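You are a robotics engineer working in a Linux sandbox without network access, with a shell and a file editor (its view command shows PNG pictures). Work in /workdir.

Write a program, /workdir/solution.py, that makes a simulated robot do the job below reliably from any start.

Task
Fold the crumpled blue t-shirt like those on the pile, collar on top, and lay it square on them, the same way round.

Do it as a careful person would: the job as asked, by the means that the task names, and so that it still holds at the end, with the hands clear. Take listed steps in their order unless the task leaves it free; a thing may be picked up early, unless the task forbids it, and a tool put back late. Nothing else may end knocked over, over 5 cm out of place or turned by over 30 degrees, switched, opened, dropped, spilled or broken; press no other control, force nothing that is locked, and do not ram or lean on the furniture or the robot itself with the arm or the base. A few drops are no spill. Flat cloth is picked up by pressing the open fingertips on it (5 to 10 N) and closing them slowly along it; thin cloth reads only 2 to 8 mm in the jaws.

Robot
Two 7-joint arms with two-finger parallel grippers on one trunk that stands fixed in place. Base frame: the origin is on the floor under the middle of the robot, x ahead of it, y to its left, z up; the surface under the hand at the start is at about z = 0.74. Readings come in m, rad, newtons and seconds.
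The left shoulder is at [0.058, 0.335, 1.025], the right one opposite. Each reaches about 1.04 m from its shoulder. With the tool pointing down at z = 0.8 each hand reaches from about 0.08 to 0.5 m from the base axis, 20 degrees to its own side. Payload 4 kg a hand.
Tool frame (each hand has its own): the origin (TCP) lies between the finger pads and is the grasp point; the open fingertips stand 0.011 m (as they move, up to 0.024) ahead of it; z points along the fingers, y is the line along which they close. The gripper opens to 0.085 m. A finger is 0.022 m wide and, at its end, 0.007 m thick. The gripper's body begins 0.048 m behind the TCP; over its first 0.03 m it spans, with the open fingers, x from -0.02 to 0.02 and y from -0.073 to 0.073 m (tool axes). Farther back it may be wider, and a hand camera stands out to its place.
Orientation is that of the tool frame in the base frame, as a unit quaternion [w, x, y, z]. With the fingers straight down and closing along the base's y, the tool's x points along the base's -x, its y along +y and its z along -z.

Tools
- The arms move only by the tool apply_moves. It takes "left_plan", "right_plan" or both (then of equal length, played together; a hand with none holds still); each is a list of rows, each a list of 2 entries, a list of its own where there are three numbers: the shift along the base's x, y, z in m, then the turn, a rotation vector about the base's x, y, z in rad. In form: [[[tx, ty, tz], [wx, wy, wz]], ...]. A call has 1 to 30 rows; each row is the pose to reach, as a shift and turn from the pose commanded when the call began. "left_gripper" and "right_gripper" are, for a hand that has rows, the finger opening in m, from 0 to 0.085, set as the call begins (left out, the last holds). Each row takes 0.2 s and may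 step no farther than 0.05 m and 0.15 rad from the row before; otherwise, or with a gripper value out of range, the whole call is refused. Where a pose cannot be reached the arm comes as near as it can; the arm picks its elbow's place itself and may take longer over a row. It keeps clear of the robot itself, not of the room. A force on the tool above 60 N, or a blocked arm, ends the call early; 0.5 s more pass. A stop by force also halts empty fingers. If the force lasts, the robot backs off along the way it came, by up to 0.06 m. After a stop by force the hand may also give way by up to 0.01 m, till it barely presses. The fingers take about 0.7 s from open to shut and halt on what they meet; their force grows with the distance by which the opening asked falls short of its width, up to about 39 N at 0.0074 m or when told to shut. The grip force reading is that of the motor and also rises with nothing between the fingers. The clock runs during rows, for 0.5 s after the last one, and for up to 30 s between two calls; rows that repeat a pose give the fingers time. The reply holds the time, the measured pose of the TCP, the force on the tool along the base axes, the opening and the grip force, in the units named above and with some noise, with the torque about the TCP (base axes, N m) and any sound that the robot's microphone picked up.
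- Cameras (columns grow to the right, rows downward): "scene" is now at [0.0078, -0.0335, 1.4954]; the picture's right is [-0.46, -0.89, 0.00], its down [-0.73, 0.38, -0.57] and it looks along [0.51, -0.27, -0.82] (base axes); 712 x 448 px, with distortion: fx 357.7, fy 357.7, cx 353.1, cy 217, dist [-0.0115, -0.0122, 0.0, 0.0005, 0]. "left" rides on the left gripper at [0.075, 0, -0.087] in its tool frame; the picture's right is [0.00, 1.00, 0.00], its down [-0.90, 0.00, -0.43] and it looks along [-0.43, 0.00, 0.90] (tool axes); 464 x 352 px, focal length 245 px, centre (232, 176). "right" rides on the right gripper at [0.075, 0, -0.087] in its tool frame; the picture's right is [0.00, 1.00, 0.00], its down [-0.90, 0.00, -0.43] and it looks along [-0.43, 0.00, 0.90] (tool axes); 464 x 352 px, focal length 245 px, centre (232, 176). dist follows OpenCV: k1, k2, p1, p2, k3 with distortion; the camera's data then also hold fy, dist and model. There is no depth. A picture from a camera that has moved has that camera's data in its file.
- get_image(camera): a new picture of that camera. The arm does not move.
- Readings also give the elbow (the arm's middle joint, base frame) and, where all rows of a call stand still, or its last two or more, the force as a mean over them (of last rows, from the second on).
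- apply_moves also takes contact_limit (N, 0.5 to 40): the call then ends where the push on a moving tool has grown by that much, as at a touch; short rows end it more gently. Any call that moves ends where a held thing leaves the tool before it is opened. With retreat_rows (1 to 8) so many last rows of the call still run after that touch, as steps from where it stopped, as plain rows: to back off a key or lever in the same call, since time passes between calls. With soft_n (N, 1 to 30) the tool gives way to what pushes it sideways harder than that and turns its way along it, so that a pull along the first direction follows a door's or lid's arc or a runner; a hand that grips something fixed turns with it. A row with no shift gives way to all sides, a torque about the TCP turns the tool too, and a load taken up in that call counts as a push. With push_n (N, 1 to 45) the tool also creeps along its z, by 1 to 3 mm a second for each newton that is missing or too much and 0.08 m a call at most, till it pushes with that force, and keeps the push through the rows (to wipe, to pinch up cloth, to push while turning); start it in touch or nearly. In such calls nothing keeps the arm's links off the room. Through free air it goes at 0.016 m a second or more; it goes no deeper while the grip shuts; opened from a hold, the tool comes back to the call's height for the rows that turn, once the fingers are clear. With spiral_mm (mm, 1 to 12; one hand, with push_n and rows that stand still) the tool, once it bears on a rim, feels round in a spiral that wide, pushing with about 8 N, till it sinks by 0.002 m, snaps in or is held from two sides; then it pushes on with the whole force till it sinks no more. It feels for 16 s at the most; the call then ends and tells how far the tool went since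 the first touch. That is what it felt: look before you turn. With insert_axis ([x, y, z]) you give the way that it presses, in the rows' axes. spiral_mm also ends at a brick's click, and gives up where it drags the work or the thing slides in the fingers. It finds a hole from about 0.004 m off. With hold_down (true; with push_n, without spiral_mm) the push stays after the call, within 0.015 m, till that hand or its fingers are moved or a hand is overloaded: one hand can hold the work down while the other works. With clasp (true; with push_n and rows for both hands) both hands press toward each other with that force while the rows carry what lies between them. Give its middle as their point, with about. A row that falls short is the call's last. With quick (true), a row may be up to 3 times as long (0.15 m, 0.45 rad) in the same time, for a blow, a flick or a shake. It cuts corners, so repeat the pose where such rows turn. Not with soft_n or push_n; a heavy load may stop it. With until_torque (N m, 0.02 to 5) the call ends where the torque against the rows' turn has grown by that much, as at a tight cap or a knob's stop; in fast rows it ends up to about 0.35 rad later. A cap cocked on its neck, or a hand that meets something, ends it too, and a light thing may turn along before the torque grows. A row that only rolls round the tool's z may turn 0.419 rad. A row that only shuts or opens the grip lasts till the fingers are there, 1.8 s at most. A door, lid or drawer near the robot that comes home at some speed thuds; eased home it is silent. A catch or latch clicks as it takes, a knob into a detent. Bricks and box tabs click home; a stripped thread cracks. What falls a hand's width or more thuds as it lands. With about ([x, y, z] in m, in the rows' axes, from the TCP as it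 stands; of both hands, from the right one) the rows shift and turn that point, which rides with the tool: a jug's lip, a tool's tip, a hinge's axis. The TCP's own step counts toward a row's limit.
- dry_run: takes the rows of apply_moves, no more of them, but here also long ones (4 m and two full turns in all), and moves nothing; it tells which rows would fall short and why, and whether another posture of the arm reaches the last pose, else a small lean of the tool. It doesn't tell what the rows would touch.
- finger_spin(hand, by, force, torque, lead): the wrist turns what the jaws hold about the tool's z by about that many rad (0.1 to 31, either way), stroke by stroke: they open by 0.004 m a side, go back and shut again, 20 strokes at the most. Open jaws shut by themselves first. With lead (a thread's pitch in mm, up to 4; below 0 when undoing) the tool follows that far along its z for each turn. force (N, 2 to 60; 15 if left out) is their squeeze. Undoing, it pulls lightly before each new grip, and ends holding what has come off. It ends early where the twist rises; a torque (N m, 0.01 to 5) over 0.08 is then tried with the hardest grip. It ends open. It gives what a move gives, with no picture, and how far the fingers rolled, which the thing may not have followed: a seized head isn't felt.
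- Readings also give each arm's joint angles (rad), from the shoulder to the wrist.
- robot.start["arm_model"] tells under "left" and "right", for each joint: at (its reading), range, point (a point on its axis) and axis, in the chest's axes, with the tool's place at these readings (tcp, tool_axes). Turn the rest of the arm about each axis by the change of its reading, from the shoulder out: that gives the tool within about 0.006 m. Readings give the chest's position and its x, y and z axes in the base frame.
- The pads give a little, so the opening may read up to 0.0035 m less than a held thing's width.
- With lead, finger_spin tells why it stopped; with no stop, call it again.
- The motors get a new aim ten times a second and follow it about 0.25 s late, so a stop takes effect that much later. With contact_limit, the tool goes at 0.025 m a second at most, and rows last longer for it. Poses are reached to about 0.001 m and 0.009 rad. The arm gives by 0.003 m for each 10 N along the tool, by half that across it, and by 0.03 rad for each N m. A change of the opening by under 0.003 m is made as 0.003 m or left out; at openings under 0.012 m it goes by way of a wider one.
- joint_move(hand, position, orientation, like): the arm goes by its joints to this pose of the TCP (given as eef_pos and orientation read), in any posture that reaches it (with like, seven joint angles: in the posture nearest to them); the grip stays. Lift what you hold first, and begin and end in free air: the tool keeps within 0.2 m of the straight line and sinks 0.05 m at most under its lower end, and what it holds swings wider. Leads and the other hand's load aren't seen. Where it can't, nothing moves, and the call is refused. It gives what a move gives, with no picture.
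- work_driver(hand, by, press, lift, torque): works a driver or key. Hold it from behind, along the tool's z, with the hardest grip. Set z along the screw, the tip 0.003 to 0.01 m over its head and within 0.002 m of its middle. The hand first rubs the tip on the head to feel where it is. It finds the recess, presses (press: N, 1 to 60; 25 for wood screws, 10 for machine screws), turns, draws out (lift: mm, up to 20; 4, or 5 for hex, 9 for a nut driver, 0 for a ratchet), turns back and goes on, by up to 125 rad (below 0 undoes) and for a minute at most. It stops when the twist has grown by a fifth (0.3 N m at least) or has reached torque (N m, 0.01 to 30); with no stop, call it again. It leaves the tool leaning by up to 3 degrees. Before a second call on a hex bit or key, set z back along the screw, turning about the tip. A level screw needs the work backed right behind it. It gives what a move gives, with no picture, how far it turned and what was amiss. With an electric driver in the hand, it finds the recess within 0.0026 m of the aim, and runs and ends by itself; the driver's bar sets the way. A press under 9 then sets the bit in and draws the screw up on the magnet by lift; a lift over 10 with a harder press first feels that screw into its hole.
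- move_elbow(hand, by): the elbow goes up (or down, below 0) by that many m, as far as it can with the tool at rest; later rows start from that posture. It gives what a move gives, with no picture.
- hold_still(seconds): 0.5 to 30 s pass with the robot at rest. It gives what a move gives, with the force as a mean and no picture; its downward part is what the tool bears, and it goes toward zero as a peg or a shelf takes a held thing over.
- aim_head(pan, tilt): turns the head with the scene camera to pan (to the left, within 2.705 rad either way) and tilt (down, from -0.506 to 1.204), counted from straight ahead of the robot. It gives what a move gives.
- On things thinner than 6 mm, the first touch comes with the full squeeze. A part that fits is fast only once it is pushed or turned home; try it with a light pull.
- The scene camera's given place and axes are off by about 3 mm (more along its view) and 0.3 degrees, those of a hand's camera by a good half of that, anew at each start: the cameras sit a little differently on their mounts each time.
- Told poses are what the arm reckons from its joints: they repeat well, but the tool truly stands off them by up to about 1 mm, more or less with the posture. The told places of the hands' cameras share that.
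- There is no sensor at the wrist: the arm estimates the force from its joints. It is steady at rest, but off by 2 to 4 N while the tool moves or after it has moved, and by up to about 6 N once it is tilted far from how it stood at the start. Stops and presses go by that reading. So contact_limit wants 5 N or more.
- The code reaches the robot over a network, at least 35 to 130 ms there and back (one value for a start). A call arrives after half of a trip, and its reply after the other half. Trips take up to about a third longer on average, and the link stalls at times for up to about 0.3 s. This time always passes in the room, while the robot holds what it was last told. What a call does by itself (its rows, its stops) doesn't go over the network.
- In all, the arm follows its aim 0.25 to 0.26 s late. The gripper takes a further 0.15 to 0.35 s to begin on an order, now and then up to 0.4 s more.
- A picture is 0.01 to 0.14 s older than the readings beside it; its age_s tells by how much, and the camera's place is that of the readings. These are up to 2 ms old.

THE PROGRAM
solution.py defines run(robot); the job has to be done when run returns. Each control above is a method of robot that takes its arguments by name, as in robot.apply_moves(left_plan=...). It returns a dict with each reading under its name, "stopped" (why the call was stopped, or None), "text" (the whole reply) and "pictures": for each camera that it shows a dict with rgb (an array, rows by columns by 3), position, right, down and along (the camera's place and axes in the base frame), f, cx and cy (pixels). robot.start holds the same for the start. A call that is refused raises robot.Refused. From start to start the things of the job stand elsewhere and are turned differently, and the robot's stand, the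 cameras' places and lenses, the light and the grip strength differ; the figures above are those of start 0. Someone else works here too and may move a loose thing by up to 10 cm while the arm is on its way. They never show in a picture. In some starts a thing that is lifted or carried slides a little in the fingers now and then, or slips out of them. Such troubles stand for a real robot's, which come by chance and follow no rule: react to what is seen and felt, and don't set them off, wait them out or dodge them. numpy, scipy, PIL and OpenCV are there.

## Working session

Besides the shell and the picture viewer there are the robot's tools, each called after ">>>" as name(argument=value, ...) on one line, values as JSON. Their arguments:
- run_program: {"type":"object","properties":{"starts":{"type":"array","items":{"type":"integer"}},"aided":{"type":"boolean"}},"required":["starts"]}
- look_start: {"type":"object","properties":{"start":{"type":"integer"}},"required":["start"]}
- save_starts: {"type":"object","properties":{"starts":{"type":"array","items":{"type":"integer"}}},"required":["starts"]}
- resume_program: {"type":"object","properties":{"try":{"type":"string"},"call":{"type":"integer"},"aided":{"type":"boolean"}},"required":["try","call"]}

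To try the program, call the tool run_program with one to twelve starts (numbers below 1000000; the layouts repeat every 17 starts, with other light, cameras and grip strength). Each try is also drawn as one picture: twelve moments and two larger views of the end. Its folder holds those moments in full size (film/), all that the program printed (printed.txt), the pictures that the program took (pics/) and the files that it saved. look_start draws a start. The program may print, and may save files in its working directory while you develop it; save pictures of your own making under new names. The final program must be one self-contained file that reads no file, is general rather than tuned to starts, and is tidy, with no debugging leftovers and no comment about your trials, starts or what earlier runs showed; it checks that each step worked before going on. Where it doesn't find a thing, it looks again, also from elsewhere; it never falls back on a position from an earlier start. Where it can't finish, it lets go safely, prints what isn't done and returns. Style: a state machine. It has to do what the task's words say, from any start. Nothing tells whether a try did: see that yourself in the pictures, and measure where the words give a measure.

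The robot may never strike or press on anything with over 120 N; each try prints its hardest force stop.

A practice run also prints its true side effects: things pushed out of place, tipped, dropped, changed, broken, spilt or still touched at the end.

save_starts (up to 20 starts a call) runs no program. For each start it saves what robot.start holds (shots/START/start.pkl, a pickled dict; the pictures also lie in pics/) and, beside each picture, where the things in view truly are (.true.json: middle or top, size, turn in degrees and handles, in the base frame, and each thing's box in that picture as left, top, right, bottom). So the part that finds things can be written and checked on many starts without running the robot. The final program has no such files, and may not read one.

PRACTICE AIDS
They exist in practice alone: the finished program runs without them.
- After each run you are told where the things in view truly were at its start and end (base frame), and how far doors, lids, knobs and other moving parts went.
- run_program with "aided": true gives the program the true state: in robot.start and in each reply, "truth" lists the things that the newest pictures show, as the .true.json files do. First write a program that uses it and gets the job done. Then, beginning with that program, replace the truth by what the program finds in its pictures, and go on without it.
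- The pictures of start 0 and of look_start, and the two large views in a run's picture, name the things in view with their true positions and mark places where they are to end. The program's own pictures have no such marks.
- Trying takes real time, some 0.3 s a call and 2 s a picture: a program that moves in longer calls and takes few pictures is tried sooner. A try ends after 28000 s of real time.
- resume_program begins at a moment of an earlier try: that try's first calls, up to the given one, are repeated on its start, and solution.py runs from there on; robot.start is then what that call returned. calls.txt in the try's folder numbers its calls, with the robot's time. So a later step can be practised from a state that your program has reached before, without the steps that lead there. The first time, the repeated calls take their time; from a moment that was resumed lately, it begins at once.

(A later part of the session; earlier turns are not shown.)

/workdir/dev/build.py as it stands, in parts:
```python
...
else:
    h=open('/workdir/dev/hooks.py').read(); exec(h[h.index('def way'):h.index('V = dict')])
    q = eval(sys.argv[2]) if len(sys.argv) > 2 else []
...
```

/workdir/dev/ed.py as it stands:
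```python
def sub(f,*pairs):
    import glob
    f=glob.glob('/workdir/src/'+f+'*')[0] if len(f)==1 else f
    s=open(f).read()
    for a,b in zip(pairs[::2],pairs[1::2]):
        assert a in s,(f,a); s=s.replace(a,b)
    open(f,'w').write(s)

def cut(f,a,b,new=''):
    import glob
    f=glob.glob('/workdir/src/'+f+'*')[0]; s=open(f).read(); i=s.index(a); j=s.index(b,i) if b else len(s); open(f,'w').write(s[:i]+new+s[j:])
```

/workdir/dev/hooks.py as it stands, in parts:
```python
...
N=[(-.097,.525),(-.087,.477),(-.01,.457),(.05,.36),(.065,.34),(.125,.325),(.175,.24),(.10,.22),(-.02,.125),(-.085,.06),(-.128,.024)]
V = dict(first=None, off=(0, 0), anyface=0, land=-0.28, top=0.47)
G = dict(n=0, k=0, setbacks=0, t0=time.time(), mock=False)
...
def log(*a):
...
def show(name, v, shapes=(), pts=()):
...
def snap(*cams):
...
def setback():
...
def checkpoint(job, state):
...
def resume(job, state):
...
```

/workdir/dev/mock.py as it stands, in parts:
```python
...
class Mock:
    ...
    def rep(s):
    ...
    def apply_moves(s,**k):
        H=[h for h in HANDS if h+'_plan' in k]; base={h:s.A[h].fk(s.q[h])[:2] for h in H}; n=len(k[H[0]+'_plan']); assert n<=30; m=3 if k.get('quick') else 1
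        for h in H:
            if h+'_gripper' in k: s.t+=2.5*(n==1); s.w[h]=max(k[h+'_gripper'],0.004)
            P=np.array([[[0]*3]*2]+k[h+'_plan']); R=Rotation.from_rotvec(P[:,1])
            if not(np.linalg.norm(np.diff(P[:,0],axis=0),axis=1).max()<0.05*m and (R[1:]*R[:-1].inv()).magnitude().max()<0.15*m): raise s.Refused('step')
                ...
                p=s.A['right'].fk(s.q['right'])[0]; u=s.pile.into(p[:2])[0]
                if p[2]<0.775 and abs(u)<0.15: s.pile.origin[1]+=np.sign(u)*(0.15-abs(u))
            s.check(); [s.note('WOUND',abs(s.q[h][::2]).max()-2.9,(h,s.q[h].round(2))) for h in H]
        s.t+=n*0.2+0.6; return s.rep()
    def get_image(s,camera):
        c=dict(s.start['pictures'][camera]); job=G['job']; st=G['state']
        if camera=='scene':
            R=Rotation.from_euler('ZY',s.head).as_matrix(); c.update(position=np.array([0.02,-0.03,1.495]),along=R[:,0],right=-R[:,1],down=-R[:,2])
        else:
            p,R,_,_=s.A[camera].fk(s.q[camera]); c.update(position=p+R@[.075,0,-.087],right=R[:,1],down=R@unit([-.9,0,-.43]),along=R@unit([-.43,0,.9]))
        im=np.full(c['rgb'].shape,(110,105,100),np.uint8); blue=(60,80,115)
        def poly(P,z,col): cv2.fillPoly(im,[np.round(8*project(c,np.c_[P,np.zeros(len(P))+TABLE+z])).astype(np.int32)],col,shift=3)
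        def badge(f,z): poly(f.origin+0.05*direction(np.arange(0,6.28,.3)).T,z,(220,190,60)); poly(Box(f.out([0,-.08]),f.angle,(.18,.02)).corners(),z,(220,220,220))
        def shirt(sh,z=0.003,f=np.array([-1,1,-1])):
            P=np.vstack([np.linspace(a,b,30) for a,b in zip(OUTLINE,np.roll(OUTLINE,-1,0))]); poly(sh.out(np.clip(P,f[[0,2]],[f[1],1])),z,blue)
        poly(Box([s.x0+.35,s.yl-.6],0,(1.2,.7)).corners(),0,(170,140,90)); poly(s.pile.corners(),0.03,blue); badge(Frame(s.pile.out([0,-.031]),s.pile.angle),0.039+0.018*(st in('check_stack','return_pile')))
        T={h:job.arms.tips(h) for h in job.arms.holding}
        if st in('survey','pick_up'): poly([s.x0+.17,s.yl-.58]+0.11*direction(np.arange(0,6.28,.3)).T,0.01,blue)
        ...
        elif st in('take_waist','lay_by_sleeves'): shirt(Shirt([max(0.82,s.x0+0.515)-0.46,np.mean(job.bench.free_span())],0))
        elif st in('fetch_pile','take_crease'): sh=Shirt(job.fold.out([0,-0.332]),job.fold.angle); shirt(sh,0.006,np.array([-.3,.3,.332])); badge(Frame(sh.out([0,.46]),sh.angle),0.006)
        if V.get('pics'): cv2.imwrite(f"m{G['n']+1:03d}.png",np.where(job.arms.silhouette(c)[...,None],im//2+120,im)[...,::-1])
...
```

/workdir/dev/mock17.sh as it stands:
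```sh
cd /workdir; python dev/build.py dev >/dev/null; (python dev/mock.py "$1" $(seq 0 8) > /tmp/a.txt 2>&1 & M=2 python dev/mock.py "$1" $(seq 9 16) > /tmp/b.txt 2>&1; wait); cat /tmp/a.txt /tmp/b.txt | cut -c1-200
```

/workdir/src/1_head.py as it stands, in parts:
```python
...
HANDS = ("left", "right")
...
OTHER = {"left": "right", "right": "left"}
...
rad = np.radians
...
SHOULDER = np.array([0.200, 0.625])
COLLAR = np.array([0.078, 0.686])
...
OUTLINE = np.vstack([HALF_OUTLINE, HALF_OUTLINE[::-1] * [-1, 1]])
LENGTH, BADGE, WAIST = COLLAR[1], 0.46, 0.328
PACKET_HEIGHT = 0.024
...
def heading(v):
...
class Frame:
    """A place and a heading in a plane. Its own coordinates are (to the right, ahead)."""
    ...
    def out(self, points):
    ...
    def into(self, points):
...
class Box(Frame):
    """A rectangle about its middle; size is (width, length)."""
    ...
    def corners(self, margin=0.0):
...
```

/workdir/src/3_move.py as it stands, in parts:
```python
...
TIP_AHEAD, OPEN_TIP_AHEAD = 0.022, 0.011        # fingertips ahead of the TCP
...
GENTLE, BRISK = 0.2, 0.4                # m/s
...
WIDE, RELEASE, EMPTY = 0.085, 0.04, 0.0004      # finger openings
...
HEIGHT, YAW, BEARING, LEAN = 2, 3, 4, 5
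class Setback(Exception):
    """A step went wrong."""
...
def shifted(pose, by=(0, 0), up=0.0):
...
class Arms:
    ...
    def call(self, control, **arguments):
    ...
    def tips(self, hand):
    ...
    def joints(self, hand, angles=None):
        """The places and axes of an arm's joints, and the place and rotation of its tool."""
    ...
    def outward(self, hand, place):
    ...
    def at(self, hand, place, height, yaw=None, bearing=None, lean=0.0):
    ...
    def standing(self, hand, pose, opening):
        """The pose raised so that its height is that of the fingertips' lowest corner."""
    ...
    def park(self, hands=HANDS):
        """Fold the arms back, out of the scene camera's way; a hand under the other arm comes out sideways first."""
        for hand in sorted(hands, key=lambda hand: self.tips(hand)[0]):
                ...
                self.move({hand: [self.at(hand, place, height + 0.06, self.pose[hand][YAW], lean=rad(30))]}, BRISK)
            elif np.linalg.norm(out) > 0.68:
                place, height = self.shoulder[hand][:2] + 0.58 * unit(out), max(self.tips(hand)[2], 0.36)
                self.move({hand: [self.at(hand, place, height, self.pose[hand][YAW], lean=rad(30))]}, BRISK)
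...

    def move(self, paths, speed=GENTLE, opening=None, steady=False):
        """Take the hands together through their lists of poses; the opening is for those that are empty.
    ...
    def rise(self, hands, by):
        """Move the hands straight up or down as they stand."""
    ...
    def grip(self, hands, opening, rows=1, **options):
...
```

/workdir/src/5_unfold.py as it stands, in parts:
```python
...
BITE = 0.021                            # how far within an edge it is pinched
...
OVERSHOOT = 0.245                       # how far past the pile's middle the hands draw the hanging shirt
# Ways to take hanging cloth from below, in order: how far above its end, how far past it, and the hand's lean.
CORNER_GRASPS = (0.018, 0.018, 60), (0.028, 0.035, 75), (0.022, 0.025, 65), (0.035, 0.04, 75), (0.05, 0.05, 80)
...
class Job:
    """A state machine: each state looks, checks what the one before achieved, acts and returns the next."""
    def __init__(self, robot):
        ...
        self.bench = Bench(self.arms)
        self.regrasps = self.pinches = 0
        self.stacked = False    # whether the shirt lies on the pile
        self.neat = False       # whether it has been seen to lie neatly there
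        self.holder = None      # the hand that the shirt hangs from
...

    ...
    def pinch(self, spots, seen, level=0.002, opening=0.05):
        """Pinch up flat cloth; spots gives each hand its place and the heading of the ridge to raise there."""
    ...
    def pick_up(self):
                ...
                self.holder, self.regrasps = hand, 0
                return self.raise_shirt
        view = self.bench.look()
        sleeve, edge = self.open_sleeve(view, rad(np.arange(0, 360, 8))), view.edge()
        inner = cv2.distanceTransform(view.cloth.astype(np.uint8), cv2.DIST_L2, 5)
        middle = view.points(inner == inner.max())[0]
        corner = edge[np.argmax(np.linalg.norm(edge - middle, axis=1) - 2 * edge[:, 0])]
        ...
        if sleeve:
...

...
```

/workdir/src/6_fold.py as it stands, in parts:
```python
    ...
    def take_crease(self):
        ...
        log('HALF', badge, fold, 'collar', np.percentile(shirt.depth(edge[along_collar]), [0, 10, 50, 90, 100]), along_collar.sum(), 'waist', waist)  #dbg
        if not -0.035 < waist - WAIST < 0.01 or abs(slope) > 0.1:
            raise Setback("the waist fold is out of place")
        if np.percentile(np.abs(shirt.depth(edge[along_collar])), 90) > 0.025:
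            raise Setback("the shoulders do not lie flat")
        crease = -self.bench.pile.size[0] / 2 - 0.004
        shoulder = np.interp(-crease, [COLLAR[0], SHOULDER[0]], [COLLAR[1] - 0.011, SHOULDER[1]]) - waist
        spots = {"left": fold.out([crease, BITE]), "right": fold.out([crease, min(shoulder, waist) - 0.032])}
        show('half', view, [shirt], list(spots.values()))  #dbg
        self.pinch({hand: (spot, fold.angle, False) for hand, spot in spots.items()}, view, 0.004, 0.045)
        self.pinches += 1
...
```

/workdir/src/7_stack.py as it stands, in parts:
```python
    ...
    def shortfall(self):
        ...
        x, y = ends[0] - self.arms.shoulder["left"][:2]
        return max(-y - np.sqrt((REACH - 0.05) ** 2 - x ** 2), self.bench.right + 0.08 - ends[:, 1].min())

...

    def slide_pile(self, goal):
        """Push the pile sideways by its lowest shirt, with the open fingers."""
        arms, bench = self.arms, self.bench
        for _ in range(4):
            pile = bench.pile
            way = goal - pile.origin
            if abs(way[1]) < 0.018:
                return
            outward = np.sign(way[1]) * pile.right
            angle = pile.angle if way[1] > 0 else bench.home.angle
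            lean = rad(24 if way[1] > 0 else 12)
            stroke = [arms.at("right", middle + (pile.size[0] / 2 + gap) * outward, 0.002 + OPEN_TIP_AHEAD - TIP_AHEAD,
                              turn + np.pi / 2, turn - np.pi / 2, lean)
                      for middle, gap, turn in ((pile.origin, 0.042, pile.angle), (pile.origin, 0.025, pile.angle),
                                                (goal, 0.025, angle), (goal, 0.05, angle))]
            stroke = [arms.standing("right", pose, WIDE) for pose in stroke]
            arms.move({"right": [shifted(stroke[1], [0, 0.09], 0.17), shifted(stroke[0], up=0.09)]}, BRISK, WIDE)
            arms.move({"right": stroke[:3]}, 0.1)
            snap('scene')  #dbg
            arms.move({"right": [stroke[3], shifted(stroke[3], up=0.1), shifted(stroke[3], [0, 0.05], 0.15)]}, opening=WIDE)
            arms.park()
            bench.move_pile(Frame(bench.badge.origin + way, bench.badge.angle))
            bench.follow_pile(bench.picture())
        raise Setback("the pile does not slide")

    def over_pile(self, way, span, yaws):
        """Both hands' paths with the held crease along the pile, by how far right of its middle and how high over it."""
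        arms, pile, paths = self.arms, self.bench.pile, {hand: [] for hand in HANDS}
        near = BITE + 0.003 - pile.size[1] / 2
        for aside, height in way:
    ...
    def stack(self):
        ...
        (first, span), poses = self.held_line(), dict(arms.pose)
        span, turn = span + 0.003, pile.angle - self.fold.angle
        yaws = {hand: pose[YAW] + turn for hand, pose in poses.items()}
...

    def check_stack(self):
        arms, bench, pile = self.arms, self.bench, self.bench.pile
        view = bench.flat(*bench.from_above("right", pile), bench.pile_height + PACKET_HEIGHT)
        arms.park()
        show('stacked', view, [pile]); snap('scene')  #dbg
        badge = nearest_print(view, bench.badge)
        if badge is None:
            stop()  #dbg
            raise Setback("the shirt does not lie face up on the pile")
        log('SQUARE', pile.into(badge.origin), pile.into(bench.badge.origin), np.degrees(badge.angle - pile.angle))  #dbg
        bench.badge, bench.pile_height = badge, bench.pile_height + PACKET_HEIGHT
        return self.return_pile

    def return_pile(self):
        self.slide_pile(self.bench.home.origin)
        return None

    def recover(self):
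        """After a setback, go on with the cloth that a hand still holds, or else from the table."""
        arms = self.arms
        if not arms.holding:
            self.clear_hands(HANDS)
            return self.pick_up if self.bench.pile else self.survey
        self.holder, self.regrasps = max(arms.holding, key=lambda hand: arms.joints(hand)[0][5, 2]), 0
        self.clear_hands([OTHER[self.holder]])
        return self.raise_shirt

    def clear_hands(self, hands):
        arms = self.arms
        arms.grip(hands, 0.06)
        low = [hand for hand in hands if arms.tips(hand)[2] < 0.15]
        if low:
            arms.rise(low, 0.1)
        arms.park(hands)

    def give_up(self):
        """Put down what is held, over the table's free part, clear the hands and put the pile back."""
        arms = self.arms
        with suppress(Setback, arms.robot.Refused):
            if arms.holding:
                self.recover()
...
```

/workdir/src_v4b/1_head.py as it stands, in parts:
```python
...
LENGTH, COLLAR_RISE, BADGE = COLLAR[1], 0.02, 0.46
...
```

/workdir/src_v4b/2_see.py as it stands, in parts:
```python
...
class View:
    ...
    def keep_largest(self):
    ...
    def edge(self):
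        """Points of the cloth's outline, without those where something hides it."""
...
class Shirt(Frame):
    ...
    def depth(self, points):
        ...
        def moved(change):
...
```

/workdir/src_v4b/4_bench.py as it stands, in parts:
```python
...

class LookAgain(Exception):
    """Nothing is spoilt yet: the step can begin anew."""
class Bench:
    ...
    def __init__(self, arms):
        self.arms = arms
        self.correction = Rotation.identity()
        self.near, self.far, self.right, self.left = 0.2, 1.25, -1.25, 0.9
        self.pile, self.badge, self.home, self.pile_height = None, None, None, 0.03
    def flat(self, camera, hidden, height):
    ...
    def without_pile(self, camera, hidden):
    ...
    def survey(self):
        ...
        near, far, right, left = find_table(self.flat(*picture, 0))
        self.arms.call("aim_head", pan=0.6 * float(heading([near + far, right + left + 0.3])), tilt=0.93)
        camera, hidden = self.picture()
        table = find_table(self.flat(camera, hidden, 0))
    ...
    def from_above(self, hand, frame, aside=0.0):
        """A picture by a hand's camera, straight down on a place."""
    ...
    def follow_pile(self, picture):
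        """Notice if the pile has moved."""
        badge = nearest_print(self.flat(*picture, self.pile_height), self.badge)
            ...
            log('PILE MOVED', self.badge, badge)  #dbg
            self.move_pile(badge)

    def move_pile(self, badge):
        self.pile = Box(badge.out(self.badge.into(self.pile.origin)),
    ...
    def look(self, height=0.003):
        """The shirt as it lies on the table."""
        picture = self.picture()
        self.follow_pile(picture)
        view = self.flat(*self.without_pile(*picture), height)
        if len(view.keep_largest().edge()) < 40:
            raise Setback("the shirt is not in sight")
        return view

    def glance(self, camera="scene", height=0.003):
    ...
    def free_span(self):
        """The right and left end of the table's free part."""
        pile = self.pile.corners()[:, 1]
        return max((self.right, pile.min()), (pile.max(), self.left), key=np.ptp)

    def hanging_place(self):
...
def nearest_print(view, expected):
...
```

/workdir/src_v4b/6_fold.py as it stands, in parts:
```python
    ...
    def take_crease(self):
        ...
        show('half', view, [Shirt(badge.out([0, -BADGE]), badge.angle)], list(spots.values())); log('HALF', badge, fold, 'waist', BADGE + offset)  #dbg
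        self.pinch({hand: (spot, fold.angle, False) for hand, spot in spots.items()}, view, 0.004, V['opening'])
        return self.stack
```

```bash
cd /workdir && python - <<'E'
import sys; sys.path.insert(0,'dev')
from ed import *
sub('6',"""        if not -0.035 < waist - WAIST < 0.01 or abs(slope) > 0.1:
""","""        if not 0.002 < up[along_collar].max() - waist - self.bench.pile.size[1] < 0.042 or abs(slope) > 0.1:
""","""        shoulder = np.interp(-crease, [COLLAR[0], SHOULDER[0]], [COLLAR[1] - 0.011, SHOULDER[1]]) - waist
""","","min(shoulder, waist) - 0.032","WAIST - V['deep']","0.004, 0.045)","0.004, V['opening'])","90) > 0.025","90) > 0.03")
sub('7',"near = BITE + 0.003 -","near = BITE + 0.007 -","span, turn = span + 0.003, pile.angle - self.fold.angle","turn = pile.angle - self.fold.angle")
cut('7',"    def check_stack(self):",None,'''    def check_stack(self):
        arms, bench, pile = self.arms, self.bench, self.bench.pile
        arms.park()
        picture = bench.from_above("right", pile)
        arms.park()
        self.lays += 1
        badge = nearest_print(bench.flat(*picture, bench.pile_height + PACKET_HEIGHT), bench.badge)
        view = bench.flat(*picture, bench.pile_height + 0.7 * PACKET_HEIGHT).keep_largest()
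        outline = pile.into(np.vstack([view.edge(), pile.corners()]))
        excess = np.r_[-outline.min(0), outline.max(0) - [0, COLLAR_RISE]] - np.tile(pile.size / 2, 2)
        show('stacked', view, [pile]); snap('scene'); log('SQUARE', badge and bench.badge.into(badge.origin), badge and np.degrees(badge.angle - pile.angle), 'excess', excess)  #dbg
        if badge is None:
            self.flaw = "the shirt does not lie face up on the pile"
        elif np.abs(bench.badge.into(badge.origin) - [0, 0.012]).max() > 0.023 or abs(badge.angle - pile.angle) > rad(6):
            self.flaw = "the shirt does not lie square on the pile"
        elif excess.max() > 0.021:
            self.flaw = "the shirt sticks out from the pile"
        else:
            self.flaw = None
        if self.flaw and self.lays < 4:
            print(f"check_stack: {self.flaw}")
            log('SETBACK', self.flaw); setback()  #dbg
            return self.unstack
        bench.badge, bench.pile_height = badge or bench.badge, bench.pile_height + PACKET_HEIGHT
        return self.return_pile

    def return_pile(self):
        self.slide_pile(self.bench.home.origin)
        return None if self.stacked else self.pick_up

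    # ------------------------------------------------------------ states: after a setback

    def unstack(self):
        """Take the shirt off the pile again."""
        place = self.bench.pile.origin
        self.stacked, self.flaw = False, NOT_ON_PILE
        self.pinch({"right": (place, self.arms.outward("right", place))}, None, self.bench.pile_height + 0.018)
        return self.put_down

    def put_down(self):
        """Lower what one hand holds onto the table's free part."""
        arms, (hand,) = self.arms, self.arms.holding
        place = np.array([self.bench.near + 0.22, min(np.mean(self.bench.free_span()), 0.25)])
        if arms.tips(hand)[2] < 0.2:
            arms.rise([hand], 0.1)
        arms.move({hand: [arms.at(hand, spot, height, lean=rad(30)) for spot, height in
                          (((arms.tips(hand)[:2] + place) / 2, 0.45), (place, 0.5), (place, 0.1))]}, 0.3)
        self.clear_hands(HANDS)
        return self.return_pile

    def recover(self):
        """Go on with the cloth that a hand still holds, or else from where the shirt lies."""
        arms, bench = self.arms, self.bench
        if self.stacked or not arms.holding:
            self.clear_hands(HANDS)
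            return self.check_stack if self.stacked else self.return_pile if bench.pile else self.survey
        self.keep_one_hand()
        return self.put_down if abs(bench.pile.origin[1] - bench.home.origin[1]) > 0.02 else self.raise_shirt

    def keep_one_hand(self):
        self.holder, self.regrasps = max(self.arms.holding, key=lambda hand: self.arms.joints(hand)[0][5, 2]), 0
        self.clear_hands([OTHER[self.holder]])

    def clear_hands(self, hands):
        arms = self.arms
        arms.grip(hands, 0.06)
        low = [hand for hand in hands if arms.tips(hand)[2] < 0.15]
        if low:
            arms.rise(low, 0.1)
        arms.park(hands)

    def give_up(self):
        """Put down what is held, clear the hands and put the pile back."""
        with suppress(Setback, self.arms.robot.Refused):
            if self.arms.holding:
                self.keep_one_hand()
                self.put_down()
        with suppress(Setback, self.arms.robot.Refused):
            self.clear_hands(HANDS)
            if self.bench.pile:
                self.return_pile()


def run(robot):
    job = Job(robot)
    state, retry, setbacks = job.survey, False, 0
    state = resume(job, state)  #dbg
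    for _ in range(120):
        checkpoint(job, state)  #dbg
        try:
            if retry:
                job.clear_hands(HANDS)
            state, retry = state(), False
        except (Setback, robot.Refused) as reason:
            print(f"{state.__name__}: {reason}")
            log('SETBACK', reason); snap('scene'); setback()  #dbg
            retry = state == job.return_pile or isinstance(reason, LookAgain) and state != job.unstack
            state, setbacks = state if retry else job.recover, setbacks + 1
        if state is None or setbacks > 15:
            break
    if state is not None:
        job.give_up()
    if job.flaw:
        print(f"Not done: {job.flaw}.")
    if job.bench.pile and np.linalg.norm(job.bench.pile.origin - job.bench.home.origin) > 0.04:
        print("Not done: the pile is not back in its place.")
''')
sub('5',"""self.regrasps = self.pinches = 0
        self.stacked = False    # whether the shirt lies on the pile
        self.neat = False       # whether it has been seen to lie neatly there""","""self.regrasps = self.pinches = self.lays = 0
        self.stacked = False    # whether the shirt lies on the pile
        self.flaw = NOT_ON_PILE""","# Ways to take hanging",'NOT_ON_PILE = "the shirt is not folded and laid on the pile"\n# Ways to take hanging')
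sub('1',"LENGTH, BADGE, WAIST = COLLAR[1], 0.46, 0.328","LENGTH, COLLAR_RISE, BADGE, WAIST = COLLAR[1], 0.022, 0.46, 0.328")
sub('4',"class LookAgain(Exception):","class LookAgain(Setback):")
E
```

```text
(no output)
```

```bash
cd /workdir && python - <<'E'
import sys; sys.path.insert(0,'dev')
from ed import *
cut('7',"    def slide_pile(self","    def over_pile(",'''    def slide_pile(self, goal):
        """Push the pile sideways by its lowest shirt, with the open fingers."""
        arms, bench = self.arms, self.bench
        for _ in range(4):
            pile = bench.pile
            side = np.sign(goal[1] - pile.origin[1])
            if abs(goal[1] - pile.origin[1]) < 0.018:
                return
            angle, lean = (pile.angle, rad(24)) if side > 0 else (bench.home.angle, rad(12))
            outward = side * pile.right
            first, last = (arms.standing("right", arms.at(
                "right", middle + (pile.size[0] / 2 + 0.025) * outward, 0.002 + OPEN_TIP_AHEAD - TIP_AHEAD,
                turn + np.pi / 2, turn - np.pi / 2, lean), WIDE) for middle, turn in ((pile.origin, pile.angle), (goal, angle)))
            clear = shifted(first, 0.017 * outward)
            arms.move({"right": [shifted(first, [0, 0.1], 0.17), shifted(clear, up=0.09)]}, BRISK, WIDE)
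            with suppress(Setback):
                arms.move({"right": [clear, first, last]}, 0.1)
            snap('scene')  #dbg
            reached = arms.tips("right")[:2]
            bench.move_pile(Frame(bench.badge.origin + reached - first[:2], bench.badge.angle))
            clear = np.r_[reached + 0.025 * outward, last[HEIGHT:]]
            arms.move({"right": [clear, shifted(clear, up=0.1), shifted(clear, [0, 0.05], 0.15)]}, opening=WIDE)
            arms.park()
            bench.follow_pile(bench.picture())
        raise Setback("the pile does not slide")

''')
sub('4','''        """Notice if the pile has moved."""''','''        """Notice if the pile has moved; tell whether its print shows."""''',
"""            self.move_pile(badge)
""","""            self.move_pile(badge)
        return badge is not None
""",
"""        pile = self.pile.corners()[:, 1]
        return max((self.right, pile.min()), (pile.max(), self.left), key=np.ptp)
""","""        return self.pile.corners()[:, 1].max(), self.left
""",
'''        """The shirt as it lies on the table."""
        picture = self.picture()
        self.follow_pile(picture)
        view = self.flat(*self.without_pile(*picture), height)
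        if len(view.keep_largest().edge()) < 40:
            raise Setback("the shirt is not in sight")
        return view
''','''        """The shirt as it lies on the table; where it does not show, the head looks to either side."""
        for aside in (0.4, -0.4, 0.0):
            picture = self.picture()
            self.follow_pile(picture)
            view = self.flat(*self.without_pile(*picture), height)
            if len(view.keep_largest().edge()) > 40:
                return view
            self.arms.call("aim_head", pan=self.pan + aside, tilt=0.93)
        raise Setback("the shirt is not in sight")
''',
"""        self.arms.call("aim_head", pan=0.6 * float(heading([near + far, right + left + 0.3])), tilt=0.93)
""","""        self.pan = 0.6 * float(heading([near + far, right + left + 0.3]))
        self.arms.call("aim_head", pan=self.pan, tilt=0.93)
""","self.correction = Rotation.identity()\n","self.pan, self.correction = 0.0, Rotation.identity()\n")
sub('5',"""                return self.raise_shirt
        view = self.bench.look()
""","""                return self.raise_shirt
        if self.holder and not self.bench.follow_pile(picture):
            return self.unstack
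        view = self.bench.look()
""")
sub('dev/hooks.py',"land=-0.28,","deep=0.053, opening=0.045, land=-0.28,")
sub('dev/mock.py',"job.fold.out([0,-0.332])","job.fold.out([0,-0.322])","[-.3,.3,.332]","[-.3,.3,.322]","0.039+0.018*(st in('check_stack','return_pile'))","0.039+0.024*job.stacked","abs(u)<0.15: s.pile.origin[1]+=np.sign(u)*(0.15-abs(u))","abs(u)<0.16: s.pile.origin[1]+=np.sign(u)*(0.16-abs(u))",
"        T={h:job","        if st=='check_stack' and job.lays<V.get('bad',0): poly(Box(s.pile.out([0.1,-0.17]),0,(.1,.1)).corners(),0.04,blue)\n        T={h:job",
"        s.t+=n*0.2+0.6; return s.rep()","        s.t+=n*0.2+0.6\n        f=V.get('fail')\n        if f and G['state']==f[0] and not s.done:\n            s.pulls+=1\n            if s.pulls==f[1]:\n                s.done.add(1)\n                for h in f[2:]: s.w[h]=0\n                return dict(s.rep(),stopped='injected')\n        return s.rep()")
E
bash dev/mock17.sh "dict(setbacks=1,bad=1)"
```

```text
check_stack: the shirt sticks out from the pile
START 0 time 422 last return_pile
check_stack: the shirt sticks out from the pile
START 1 time 419 last return_pile take_lr take_lr
check_stack: the shirt sticks out from the pile
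START 2 time 443 last return_pile take_lr fetch_r returnr take_lr fetch_r returnr
     survey HEAD 0.034 14 right
     fold_in_half ARMS<5cm 0.028 66 [0, 2]
     stack SILL<5cm 0.028 87 right
check_stack: the shirt sticks out from the pile
START 3 time 444 last return_pile returnr returnr
     stack ARMS<5cm 0.012 81 [3, 2]
check_stack: the shirt sticks out from the pile
START 4 time 431 last return_pile
check_stack: the shirt sticks out from the pile
START 5 time 441 last return_pile surveyr fold_il fold_il
     fetch_pile WALL<5cm 0.015 71 [ 0.46 -1.02  0.78  0.02]
take_crease: the waist fold is out of place
check_stack: the shirt sticks out from the pile
START 6 time 347 last check_stack take_lr returnr take_lr
     stack SILL<5cm 0.023 152 right
check_stack: the shirt sticks out from the pile
START 7 time 433 last return_pile
check_stack: the shirt sticks out from the pile
START 8 time 434 last return_pile fold_il fold_il fold_il
take_crease: the waist fold is out of place
take_crease: the waist fold is out of place
START 9 time 305 last take_crease
check_stack: the shirt sticks out from the pile
START 10 time 439 last return_pile returnr returnr
take_crease: the waist fold is out of place
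check_stack: the shirt sticks out from the pile
START 11 time 352 last check_stack fold_il fold_il
check_stack: the shirt sticks out from the pile
START 12 time 418 last return_pile
     stack SILL<5cm 0.007 81 right
check_stack: the shirt sticks out from the pile
take_crease: the waist fold is out of place
START 13 time 372 last take_crease returnr
take_crease: the waist fold is out of place
take_crease: the waist fold is out of place
START 14 time 303 last take_crease fold_il fold_il
check_stack: the shirt sticks out from the pile
START 15 time 432 last return_pile take_lr returnr take_lr returnr
     fetch_pile WALL<5cm 0.011 68 [ 0.66 -0.56  0.84  0.02]
     stack SILL<5cm 0.025 181 right
check_stack: the shirt sticks out from the pile
START 16 time 418 last return_pile
     lay_by_sleeves BACK 0.011 141 right
```

```bash
cd /workdir && python - <<'E'
import sys; sys.path.insert(0,'dev')
from ed import *
sub('6',"""        if not 0.002 < up[along_collar].max() - waist - self.bench.pile.size[1] < 0.042 or abs(slope) > 0.1:
""","""        short = shirt.depth(edge[along_collar])
        length = LENGTH - np.median(short) - waist
        if abs(length - COLLAR_RISE - self.bench.pile.size[1]) > 0.022 or abs(slope) > 0.1:
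""","np.percentile(np.abs(shirt.depth(edge[along_collar])), 90)","np.percentile(np.abs(short), 90)")
E
bash dev/mock17.sh "dict(setbacks=0)" | grep -v "^   "; for f in "('stack',2,'left')" "('stack',3,'right')" "('stack',5)" "('fetch_pile',2)" "('fold_in_half',1,'left')" "('return_pile',2)" "('spread',1,'left','right')"; do echo $f; python dev/mock.py "dict(setbacks=3,fail=$f)" 9 2 | cut -c1-200; done
```

```text
START 0 time 205 last return_pile
START 1 time 204 last return_pile take_lr
START 2 time 215 last return_pile take_lr fetch_r returnr
START 3 time 216 last return_pile returnr
START 4 time 210 last return_pile
START 5 time 217 last return_pile surveyr fold_il
START 6 time 208 last return_pile take_lr returnr
START 7 time 211 last return_pile
START 8 time 212 last return_pile fold_il
START 9 time 211 last return_pile
START 10 time 214 last return_pile returnr
START 11 time 211 last return_pile fold_il
START 12 time 204 last return_pile
START 13 time 213 last return_pile returnr
START 14 time 209 last return_pile fold_il
START 15 time 210 last return_pile take_lr returnr
START 16 time 204 last return_pile
('stack',2,'left')
stack: injected
START 9 time 399 last return_pile
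stack: injected
START 2 time 411 last return_pile take_lr fetch_r returnr take_lr fetch_r returnr
     survey HEAD 0.034 14 right
     fold_in_half ARMS<5cm 0.028 66 [0, 2]
     stack SILL<5cm 0.028 174 right
('stack',3,'right')
stack: injected
START 9 time 405 last return_pile
stack: injected
START 2 time 414 last return_pile take_lr fetch_r returnr take_lr fetch_r returnr
     survey HEAD 0.034 14 right
     fold_in_half ARMS<5cm 0.028 66 [0, 2]
     stack SILL<5cm 0.028 87 right
     recover SILL<5cm 0.048 88 right
('stack',5)
START 9 time 217 last return_pile
START 2 time 221 last return_pile take_lr fetch_r returnr
     survey HEAD 0.034 14 right
     fold_in_half ARMS<5cm 0.028 66 [0, 2]
     stack SILL<5cm 0.028 87 right
('fetch_pile',2)
START 9 time 211 last return_pile
fetch_pile: injected
START 2 time 360 last return_pile take_lr fetch_r take_lr fetch_r returnr
     survey HEAD 0.034 14 right
     fold_in_half ARMS<5cm 0.028 66 [0, 2]
     recover SILL<5cm 0.015 76 right
     stack SILL<5cm 0.028 151 right
('fold_in_half',1,'left')
fold_in_half: injected
START 9 time 311 last return_pile
fold_in_half: injected
START 2 time 318 last return_pile take_lr fetch_r returnr
     survey HEAD 0.034 14 right
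     fold_in_half ARMS<5cm 0.028 113 [0, 2]
     stack SILL<5cm 0.028 134 right
('return_pile',2)
START 9 time 211 last return_pile
return_pile: injected
START 2 time 231 last return_pile take_lr fetch_r returnr returnr
     survey HEAD 0.034 14 right
     fold_in_half ARMS<5cm 0.028 66 [0, 2]
     stack SILL<5cm 0.028 87 right
('spread',1,'left','right')
spread: injected
START 9 time 264 last return_pile
spread: injected
START 2 time 274 last return_pile take_lr take_lr fetch_r returnr
     survey HEAD 0.034 14 right
     fold_in_half ARMS<5cm 0.028 96 [0, 2]
     stack SILL<5cm 0.028 117 right
```

```bash
cd /workdir && python - <<'E'
import sys; sys.path.insert(0,'dev')
from ed import *
sub('3',"""            elif np.linalg.norm(out) > 0.68:
""","""            elif y < self.wall + 0.2:
                self.move({hand: [np.r_[x, self.wall + 0.3, height + 0.03, self.pose[hand][YAW:]]]})
            elif np.linalg.norm(out) > 0.68:
""",'''        """Fold the arms back, out of the scene camera's way; a hand under the other arm comes out sideways first."""''',
'''        """Fold the arms back, out of the scene camera's way, once each is clear of the other and of the walls."""''')
E
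python dev/build.py dev; python dev/mock.py "dict(setbacks=3,fail=('stack',3,'right'))" 2 6 15 | cut -c1-200; python dev/build.py dev "[dict(limit=5200,setbacks=5,opening=o) for o in (0.045,0.055)]*6"
```

```text
1400 lines
stack: injected
START 2 time 421 last return_pile take_lr fetch_r returnr take_lr fetch_r returnr
     survey HEAD 0.034 14 right
     fold_in_half ARMS<5cm 0.028 66 [0, 2]
     stack SILL<5cm 0.028 87 right
     recover ARMS<5cm 0.064 89 [1, 1]
     recover SILL<5cm 0.048 88 right
stack: injected
START 6 time 403 last return_pile take_lr returnr take_lr returnr
     stack SILL<5cm 0.025 83 right
     recover SILL<5cm 0.053 84 right
     recover ARMS<5cm 0.015 85 [1, 1]
stack: injected
START 15 time 405 last return_pile take_lr returnr take_lr returnr
     fetch_pile WALL<5cm 0.011 68 [ 0.66 -0.56  0.84  0.02]
     stack SILL<5cm 0.025 169 right
     recover SILL<5cm 0.052 84 right
1400 lines
```

```bash
cd /workdir && python - <<'E'
import sys; sys.path.insert(0,'dev')
from ed import *
sub('3',"""            elif y < self.wall + 0.2:
                self.move({hand: [np.r_[x, self.wall + 0.3, height + 0.03, self.pose[hand][YAW:]]]})
""","")
sub('7',"self.bench.right + 0.08 -","self.bench.right + 0.09 -")
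E
python dev/build.py dev; python dev/mock.py "dict(setbacks=0)" 2 6 | cut -c1-200; python dev/build.py dev "[dict(limit=5200,setbacks=5,opening=o) for o in (0.045,0.055)]*6"
```

```text
1398 lines
START 2 time 216 last return_pile take_lr fetch_r returnr
     survey HEAD 0.034 14 right
     fold_in_half ARMS<5cm 0.033 66 [0, 2]
     stack SILL<5cm 0.02 87 right
START 6 time 208 last return_pile take_lr returnr
     stack SILL<5cm 0.016 82 right
1398 lines
```

>>> run_program(starts=[53,54,56,57,58,59,60,63,64,65,66,67], aided=true)

```text
start 53: the program ran to its end; ended at 435 s after 254 calls; force stops 0; side effects: none; picture: runs/016_start53/film.png
truly, at the start (base frame, m): blue work t-shirt middle [0.401, 0.097, 0.782], its own corners (two of the hem, then the upper outer ends) [[0.319, 0.085, 0.741], [0.414, 0.06, 0.799], [0.306, 0.015, 0.741], [0.378, 0.125, 0.741]], the middle of its top edge [0.372, 0.017, 0.742], 14% lying open; folded blue t-shirt middle [0.448, -0.233, 0.769], turned -100.0 degrees; folded blue t-shirt middle [0.451, -0.242, 0.749], turned -103.0 degrees
truly, at the end (base frame, m): blue work t-shirt middle [0.425, -0.219, 0.792], its own corners (two of the hem, then the upper outer ends) [[0.572, -0.199, 0.781], [0.469, -0.268, 0.798], [0.511, -0.17, 0.78], [0.469, -0.256, 0.802]], the middle of its top edge [0.612, -0.25, 0.781], 29% lying open
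take_lowest: stopped in row 16 (right hand): the arm was blocked; the commanded pose is now the measured one
spread: the fingers caught no cloth
take_waist: the hem does not lie on the table
take_crease: the fingers caught the upper layer only

start 54: the program ran to its end; ended at 483 s after 307 calls; force stops 0; side effects: shirt pile was pushed out of place; picture: runs/016_start54/film.png
truly, at the start (base frame, m): blue work t-shirt middle [0.56, -0.129, 0.782], its own corners (two of the hem, then the upper outer ends) [[0.512, -0.197, 0.741], [0.596, -0.146, 0.799], [0.553, -0.255, 0.741], [0.525, -0.127, 0.741]], the middle of its top edge [0.598, -0.206, 0.742], 14% lying open; folded blue t-shirt middle [0.731, -0.449, 0.769], turned -93.0 degrees; folded blue t-shirt middle [0.736, -0.461, 0.749], turned -96.0 degrees
truly, at the end (base frame, m): blue work t-shirt middle [0.707, -0.268, 0.791], its own corners (two of the hem, then the upper outer ends) [[0.846, -0.214, 0.781], [0.77, -0.315, 0.785], [0.765, -0.229, 0.78], [0.788, -0.305, 0.79]], the middle of its top edge [0.904, -0.263, 0.781], 31% lying open; folded blue t-shirt middle [0.73, -0.26, 0.769], turned -92.0 degrees; folded blue t-shirt middle [0.736, -0.275, 0.749], turned -94.0 degrees

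start 56: the program ran to its end; ended at 240 s after 140 calls; force stops 0; side effects: none; picture: runs/016_start56/film.png
truly, at the start (base frame, m): blue work t-shirt middle [0.458, -0.447, 0.782], its own corners (two of the hem, then the upper outer ends) [[0.376, -0.456, 0.741], [0.469, -0.485, 0.799], [0.359, -0.525, 0.741], [0.436, -0.419, 0.741]], the middle of its top edge [0.425, -0.526, 0.742], 14% lying open; folded blue t-shirt middle [0.494, -0.84, 0.769], turned -88.0 degrees; folded blue t-shirt middle [0.5, -0.847, 0.749], turned -91.0 degrees
truly, at the end (base frame, m): blue work t-shirt middle [0.474, -0.834, 0.79], its own corners (two of the hem, then the upper outer ends) [[0.612, -0.774, 0.781], [0.603, -0.886, 0.781], [0.515, -0.782, 0.78], [0.54, -0.857, 0.795]], the middle of its top edge [0.665, -0.847, 0.781], 31% lying open

start 57: the program ran to its end; ended at 490 s after 340 calls; force stops 0; side effects: work shirt is still touched; picture: runs/016_start57/film.png
truly, at the start (base frame, m): blue work t-shirt middle [0.393, 0.118, 0.782], its own corners (two of the hem, then the upper outer ends) [[0.314, 0.094, 0.741], [0.41, 0.082, 0.799], [0.31, 0.024, 0.741], [0.367, 0.141, 0.741]], the middle of its top edge [0.375, 0.034, 0.742], 14% lying open; folded blue t-shirt middle [0.495, -0.314, 0.769], turned -91.0 degrees; folded blue t-shirt middle [0.5, -0.324, 0.749], turned -93.0 degrees
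truly, at the end (base frame, m): blue work t-shirt middle [0.545, 0.142, 1.289], its own corners (two of the hem, then the upper outer ends) [[0.508, 0.163, 1.081], [0.629, 0.177, 0.905], [0.552, 0.132, 1.1], [0.526, 0.16, 1.634]], the middle of its top edge [0.559, 0.065, 1.466], 9% lying open
check_stack: the shirt sticks out from the pile
take_lowest: could not take the lowest corner

start 58: the program ran to its end; ended at 500 s after 304 calls; force stops 0; side effects: shirt pile was pushed out of place; picture: runs/016_start58/film.png
truly, at the start (base frame, m): blue work t-shirt middle [0.561, -0.313, 0.782], its own corners (two of the hem, then the upper outer ends) [[0.494, -0.362, 0.741], [0.589, -0.34, 0.799], [0.514, -0.43, 0.741], [0.528, -0.299, 0.741]], the middle of its top edge [0.572, -0.398, 0.742], 14% lying open; folded blue t-shirt middle [0.606, -0.66, 0.769], turned -91.0 degrees; folded blue t-shirt middle [0.612, -0.67, 0.749], turned -94.0 degrees
truly, at the end (base frame, m): blue work t-shirt middle [0.588, -0.328, 0.789], its own corners (two of the hem, then the upper outer ends) [[0.71, -0.309, 0.781], [0.701, -0.4, 0.783], [0.642, -0.293, 0.78], [0.654, -0.375, 0.79]], the middle of its top edge [0.783, -0.339, 0.781], 32% lying open; folded blue t-shirt middle [0.608, -0.328, 0.769], turned -94.0 degrees; folded blue t-shirt middle [0.613, -0.34, 0.749], turned -94.0 degrees
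check_stack: the shirt sticks out from the pile

start 59: the program ran to its end; ended at 507 s after 283 calls; force stops 0; side effects: none; picture: runs/016_start59/film.png
truly, at the start (base frame, m): blue work t-shirt middle [0.493, -0.332, 0.782], its own corners (two of the hem, then the upper outer ends) [[0.416, -0.364, 0.741], [0.514, -0.366, 0.799], [0.421, -0.435, 0.741], [0.464, -0.312, 0.741]], the middle of its top edge [0.484, -0.418, 0.742], 14% lying open; folded blue t-shirt middle [0.559, -0.724, 0.769], turned -96.0 degrees
truly, at the end (base frame, m): blue work t-shirt middle [0.529, 0.004, 0.781], its own corners (two of the hem, then the upper outer ends) [[0.519, 0.07, 0.751], [0.666, 0.018, 0.742], [0.582, 0.009, 0.741], [0.488, 0.055, 0.745]], the middle of its top edge [0.551, 0.068, 0.769], 14% lying open
check_stack: the shirt sticks out from the pile
return_pile: the pile does not slide
return_pile: the pile does not slide
return_pile: the pile does not slide
return_pile: the pile does not slide
return_pile: the pile does not slide

start 60: the program ran to its end; ended at 232 s after 137 calls; force stops 0; side effects: none; picture: runs/016_start60/film.png
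truly, at the start (base frame, m): blue work t-shirt middle [0.372, -0.434, 0.782], its own corners (two of the hem, then the upper outer ends) [[0.307, -0.485, 0.741], [0.401, -0.461, 0.799], [0.33, -0.552, 0.741], [0.339, -0.422, 0.741]], the middle of its top edge [0.387, -0.519, 0.742], 14% lying open; folded blue t-shirt middle [0.514, -0.774, 0.769], turned -82.0 degrees; folded blue t-shirt middle [0.519, -0.773, 0.749], turned -84.0 degrees
truly, at the end (base frame, m): blue work t-shirt middle [0.512, -0.764, 0.789], its own corners (two of the hem, then the upper outer ends) [[0.644, -0.684, 0.781], [0.659, -0.778, 0.781], [0.537, -0.7, 0.78], [0.587, -0.793, 0.786]], the middle of its top edge [0.696, -0.752, 0.781], 30% lying open

start 63: the program ran to its end; ended at 471 s after 310 calls; force stops 0; side effects: none; picture: runs/016_start63/film.png
truly, at the start (base frame, m): blue work t-shirt middle [0.407, -0.006, 0.782], its own corners (two of the hem, then the upper outer ends) [[0.33, -0.035, 0.741], [0.427, -0.04, 0.799], [0.331, -0.106, 0.741], [0.379, 0.016, 0.741]], the middle of its top edge [0.396, -0.091, 0.742], 14% lying open; folded blue t-shirt middle [0.569, -0.401, 0.769], turned -92.0 degrees; folded blue t-shirt middle [0.574, -0.412, 0.749], turned -94.0 degrees
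truly, at the end (base frame, m): blue work t-shirt middle [0.688, 0.166, 0.746], its own corners (two of the hem, then the upper outer ends) [[0.36, 0.403, 0.744], [0.387, -0.07, 0.75], [0.796, -0.17, 0.751], [0.821, 0.508, 0.764]], the middle of its top edge [0.713, 0.161, 0.746], 73% lying open
check_stack: the shirt sticks out from the pile

start 64: the program ran to its end; ended at 363 s after 219 calls; force stops 0; side effects: none; picture: runs/016_start64/film.png
truly, at the start (base frame, m): blue work t-shirt middle [0.551, -0.231, 0.782], its own corners (two of the hem, then the upper outer ends) [[0.478, -0.27, 0.741], [0.575, -0.262, 0.799], [0.488, -0.34, 0.741], [0.52, -0.213, 0.741]], the middle of its top edge [0.55, -0.317, 0.742], 14% lying open
truly, at the end (base frame, m): blue work t-shirt middle [0.641, -0.588, 0.79], its own corners (two of the hem, then the upper outer ends) [[0.805, -0.537, 0.783], [0.758, -0.614, 0.781], [0.698, -0.528, 0.78], [0.699, -0.639, 0.789]], the middle of its top edge [0.823, -0.617, 0.781], 30% lying open
take_lowest: stopped in row 8 (left hand): the held thing left the tool; the commanded pose is now the measured one
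spread: stopped in row 13 (left hand): the held thing left the tool; the commanded pose is now the measured one
return_pile: the pile does not slide

start 65: the program ran to its end; ended at 332 s after 210 calls; force stops 0; side effects: none; picture: runs/016_start65/film.png
truly, at the start (base frame, m): blue work t-shirt middle [0.536, -0.19, 0.782], its own corners (two of the hem, then the upper outer ends) [[0.457, -0.216, 0.741], [0.554, -0.225, 0.799], [0.456, -0.287, 0.741], [0.509, -0.167, 0.741]], the middle of its top edge [0.52, -0.274, 0.742], 14% lying open; folded blue t-shirt middle [0.598, -0.564, 0.769], turned -97.0 degrees; folded blue t-shirt middle [0.602, -0.576, 0.749], turned -99.0 degrees
truly, at the end (base frame, m): blue work t-shirt middle [0.571, -0.553, 0.79], its own corners (two of the hem, then the upper outer ends) [[0.715, -0.528, 0.783], [0.7, -0.635, 0.781], [0.622, -0.509, 0.78], [0.631, -0.6, 0.784]], the middle of its top edge [0.751, -0.585, 0.781], 30% lying open

start 66: the program ran to its end; ended at 165 s after 128 calls; force stops 0; side effects: none; picture: runs/016_start66/film.png
truly, at the start (base frame, m): blue work t-shirt middle [0.596, 0.064, 0.782], its own corners (two of the hem, then the upper outer ends) [[0.54, 0.003, 0.741], [0.629, 0.043, 0.799], [0.574, -0.059, 0.741], [0.561, 0.071, 0.741]], the middle of its top edge [0.624, -0.017, 0.742], 14% lying open; folded blue t-shirt middle [0.627, -0.383, 0.769], turned -92.0 degrees; folded blue t-shirt middle [0.632, -0.394, 0.749], turned -94.0 degrees
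truly, at the end (base frame, m): blue work t-shirt middle [0.502, -0.337, 0.808], its own corners (two of the hem, then the upper outer ends) [[0.423, -0.145, 0.742], [0.444, -0.362, 0.79], [0.415, -0.408, 0.741], [0.657, -0.194, 0.743]], the middle of its top edge [0.481, -0.316, 0.813], 18% lying open; folded blue t-shirt middle [0.627, -0.383, 0.769], turned -92.0 degrees; folded blue t-shirt middle [0.632, -0.394, 0.749], turned -94.0 degrees
take_waist: the hem does not lie on the table
unstack: the fingers caught no cloth
unstack: the fingers caught no cloth
unstack: the fingers caught no cloth
unstack: the fingers caught no cloth
unstack: the fingers caught no cloth

start 67: the program ran to its end; ended at 209 s after 137 calls; force stops 0; side effects: none; picture: runs/016_start67/film.png
truly, at the start (base frame, m): blue work t-shirt middle [0.336, -0.244, 0.782], its own corners (two of the hem, then the upper outer ends) [[0.266, -0.289, 0.741], [0.363, -0.273, 0.799], [0.283, -0.358, 0.741], [0.304, -0.229, 0.741]], the middle of its top edge [0.342, -0.33, 0.742], 14% lying open; folded blue t-shirt middle [0.475, -0.558, 0.769], turned -100.0 degrees; folded blue t-shirt middle [0.477, -0.567, 0.749], turned -102.0 degrees
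truly, at the end (base frame, m): blue work t-shirt middle [0.435, -0.544, 0.791], its own corners (two of the hem, then the upper outer ends) [[0.569, -0.532, 0.782], [0.521, -0.601, 0.784], [0.49, -0.499, 0.78], [0.502, -0.6, 0.794]], the middle of its top edge [0.627, -0.581, 0.781], 31% lying open
```

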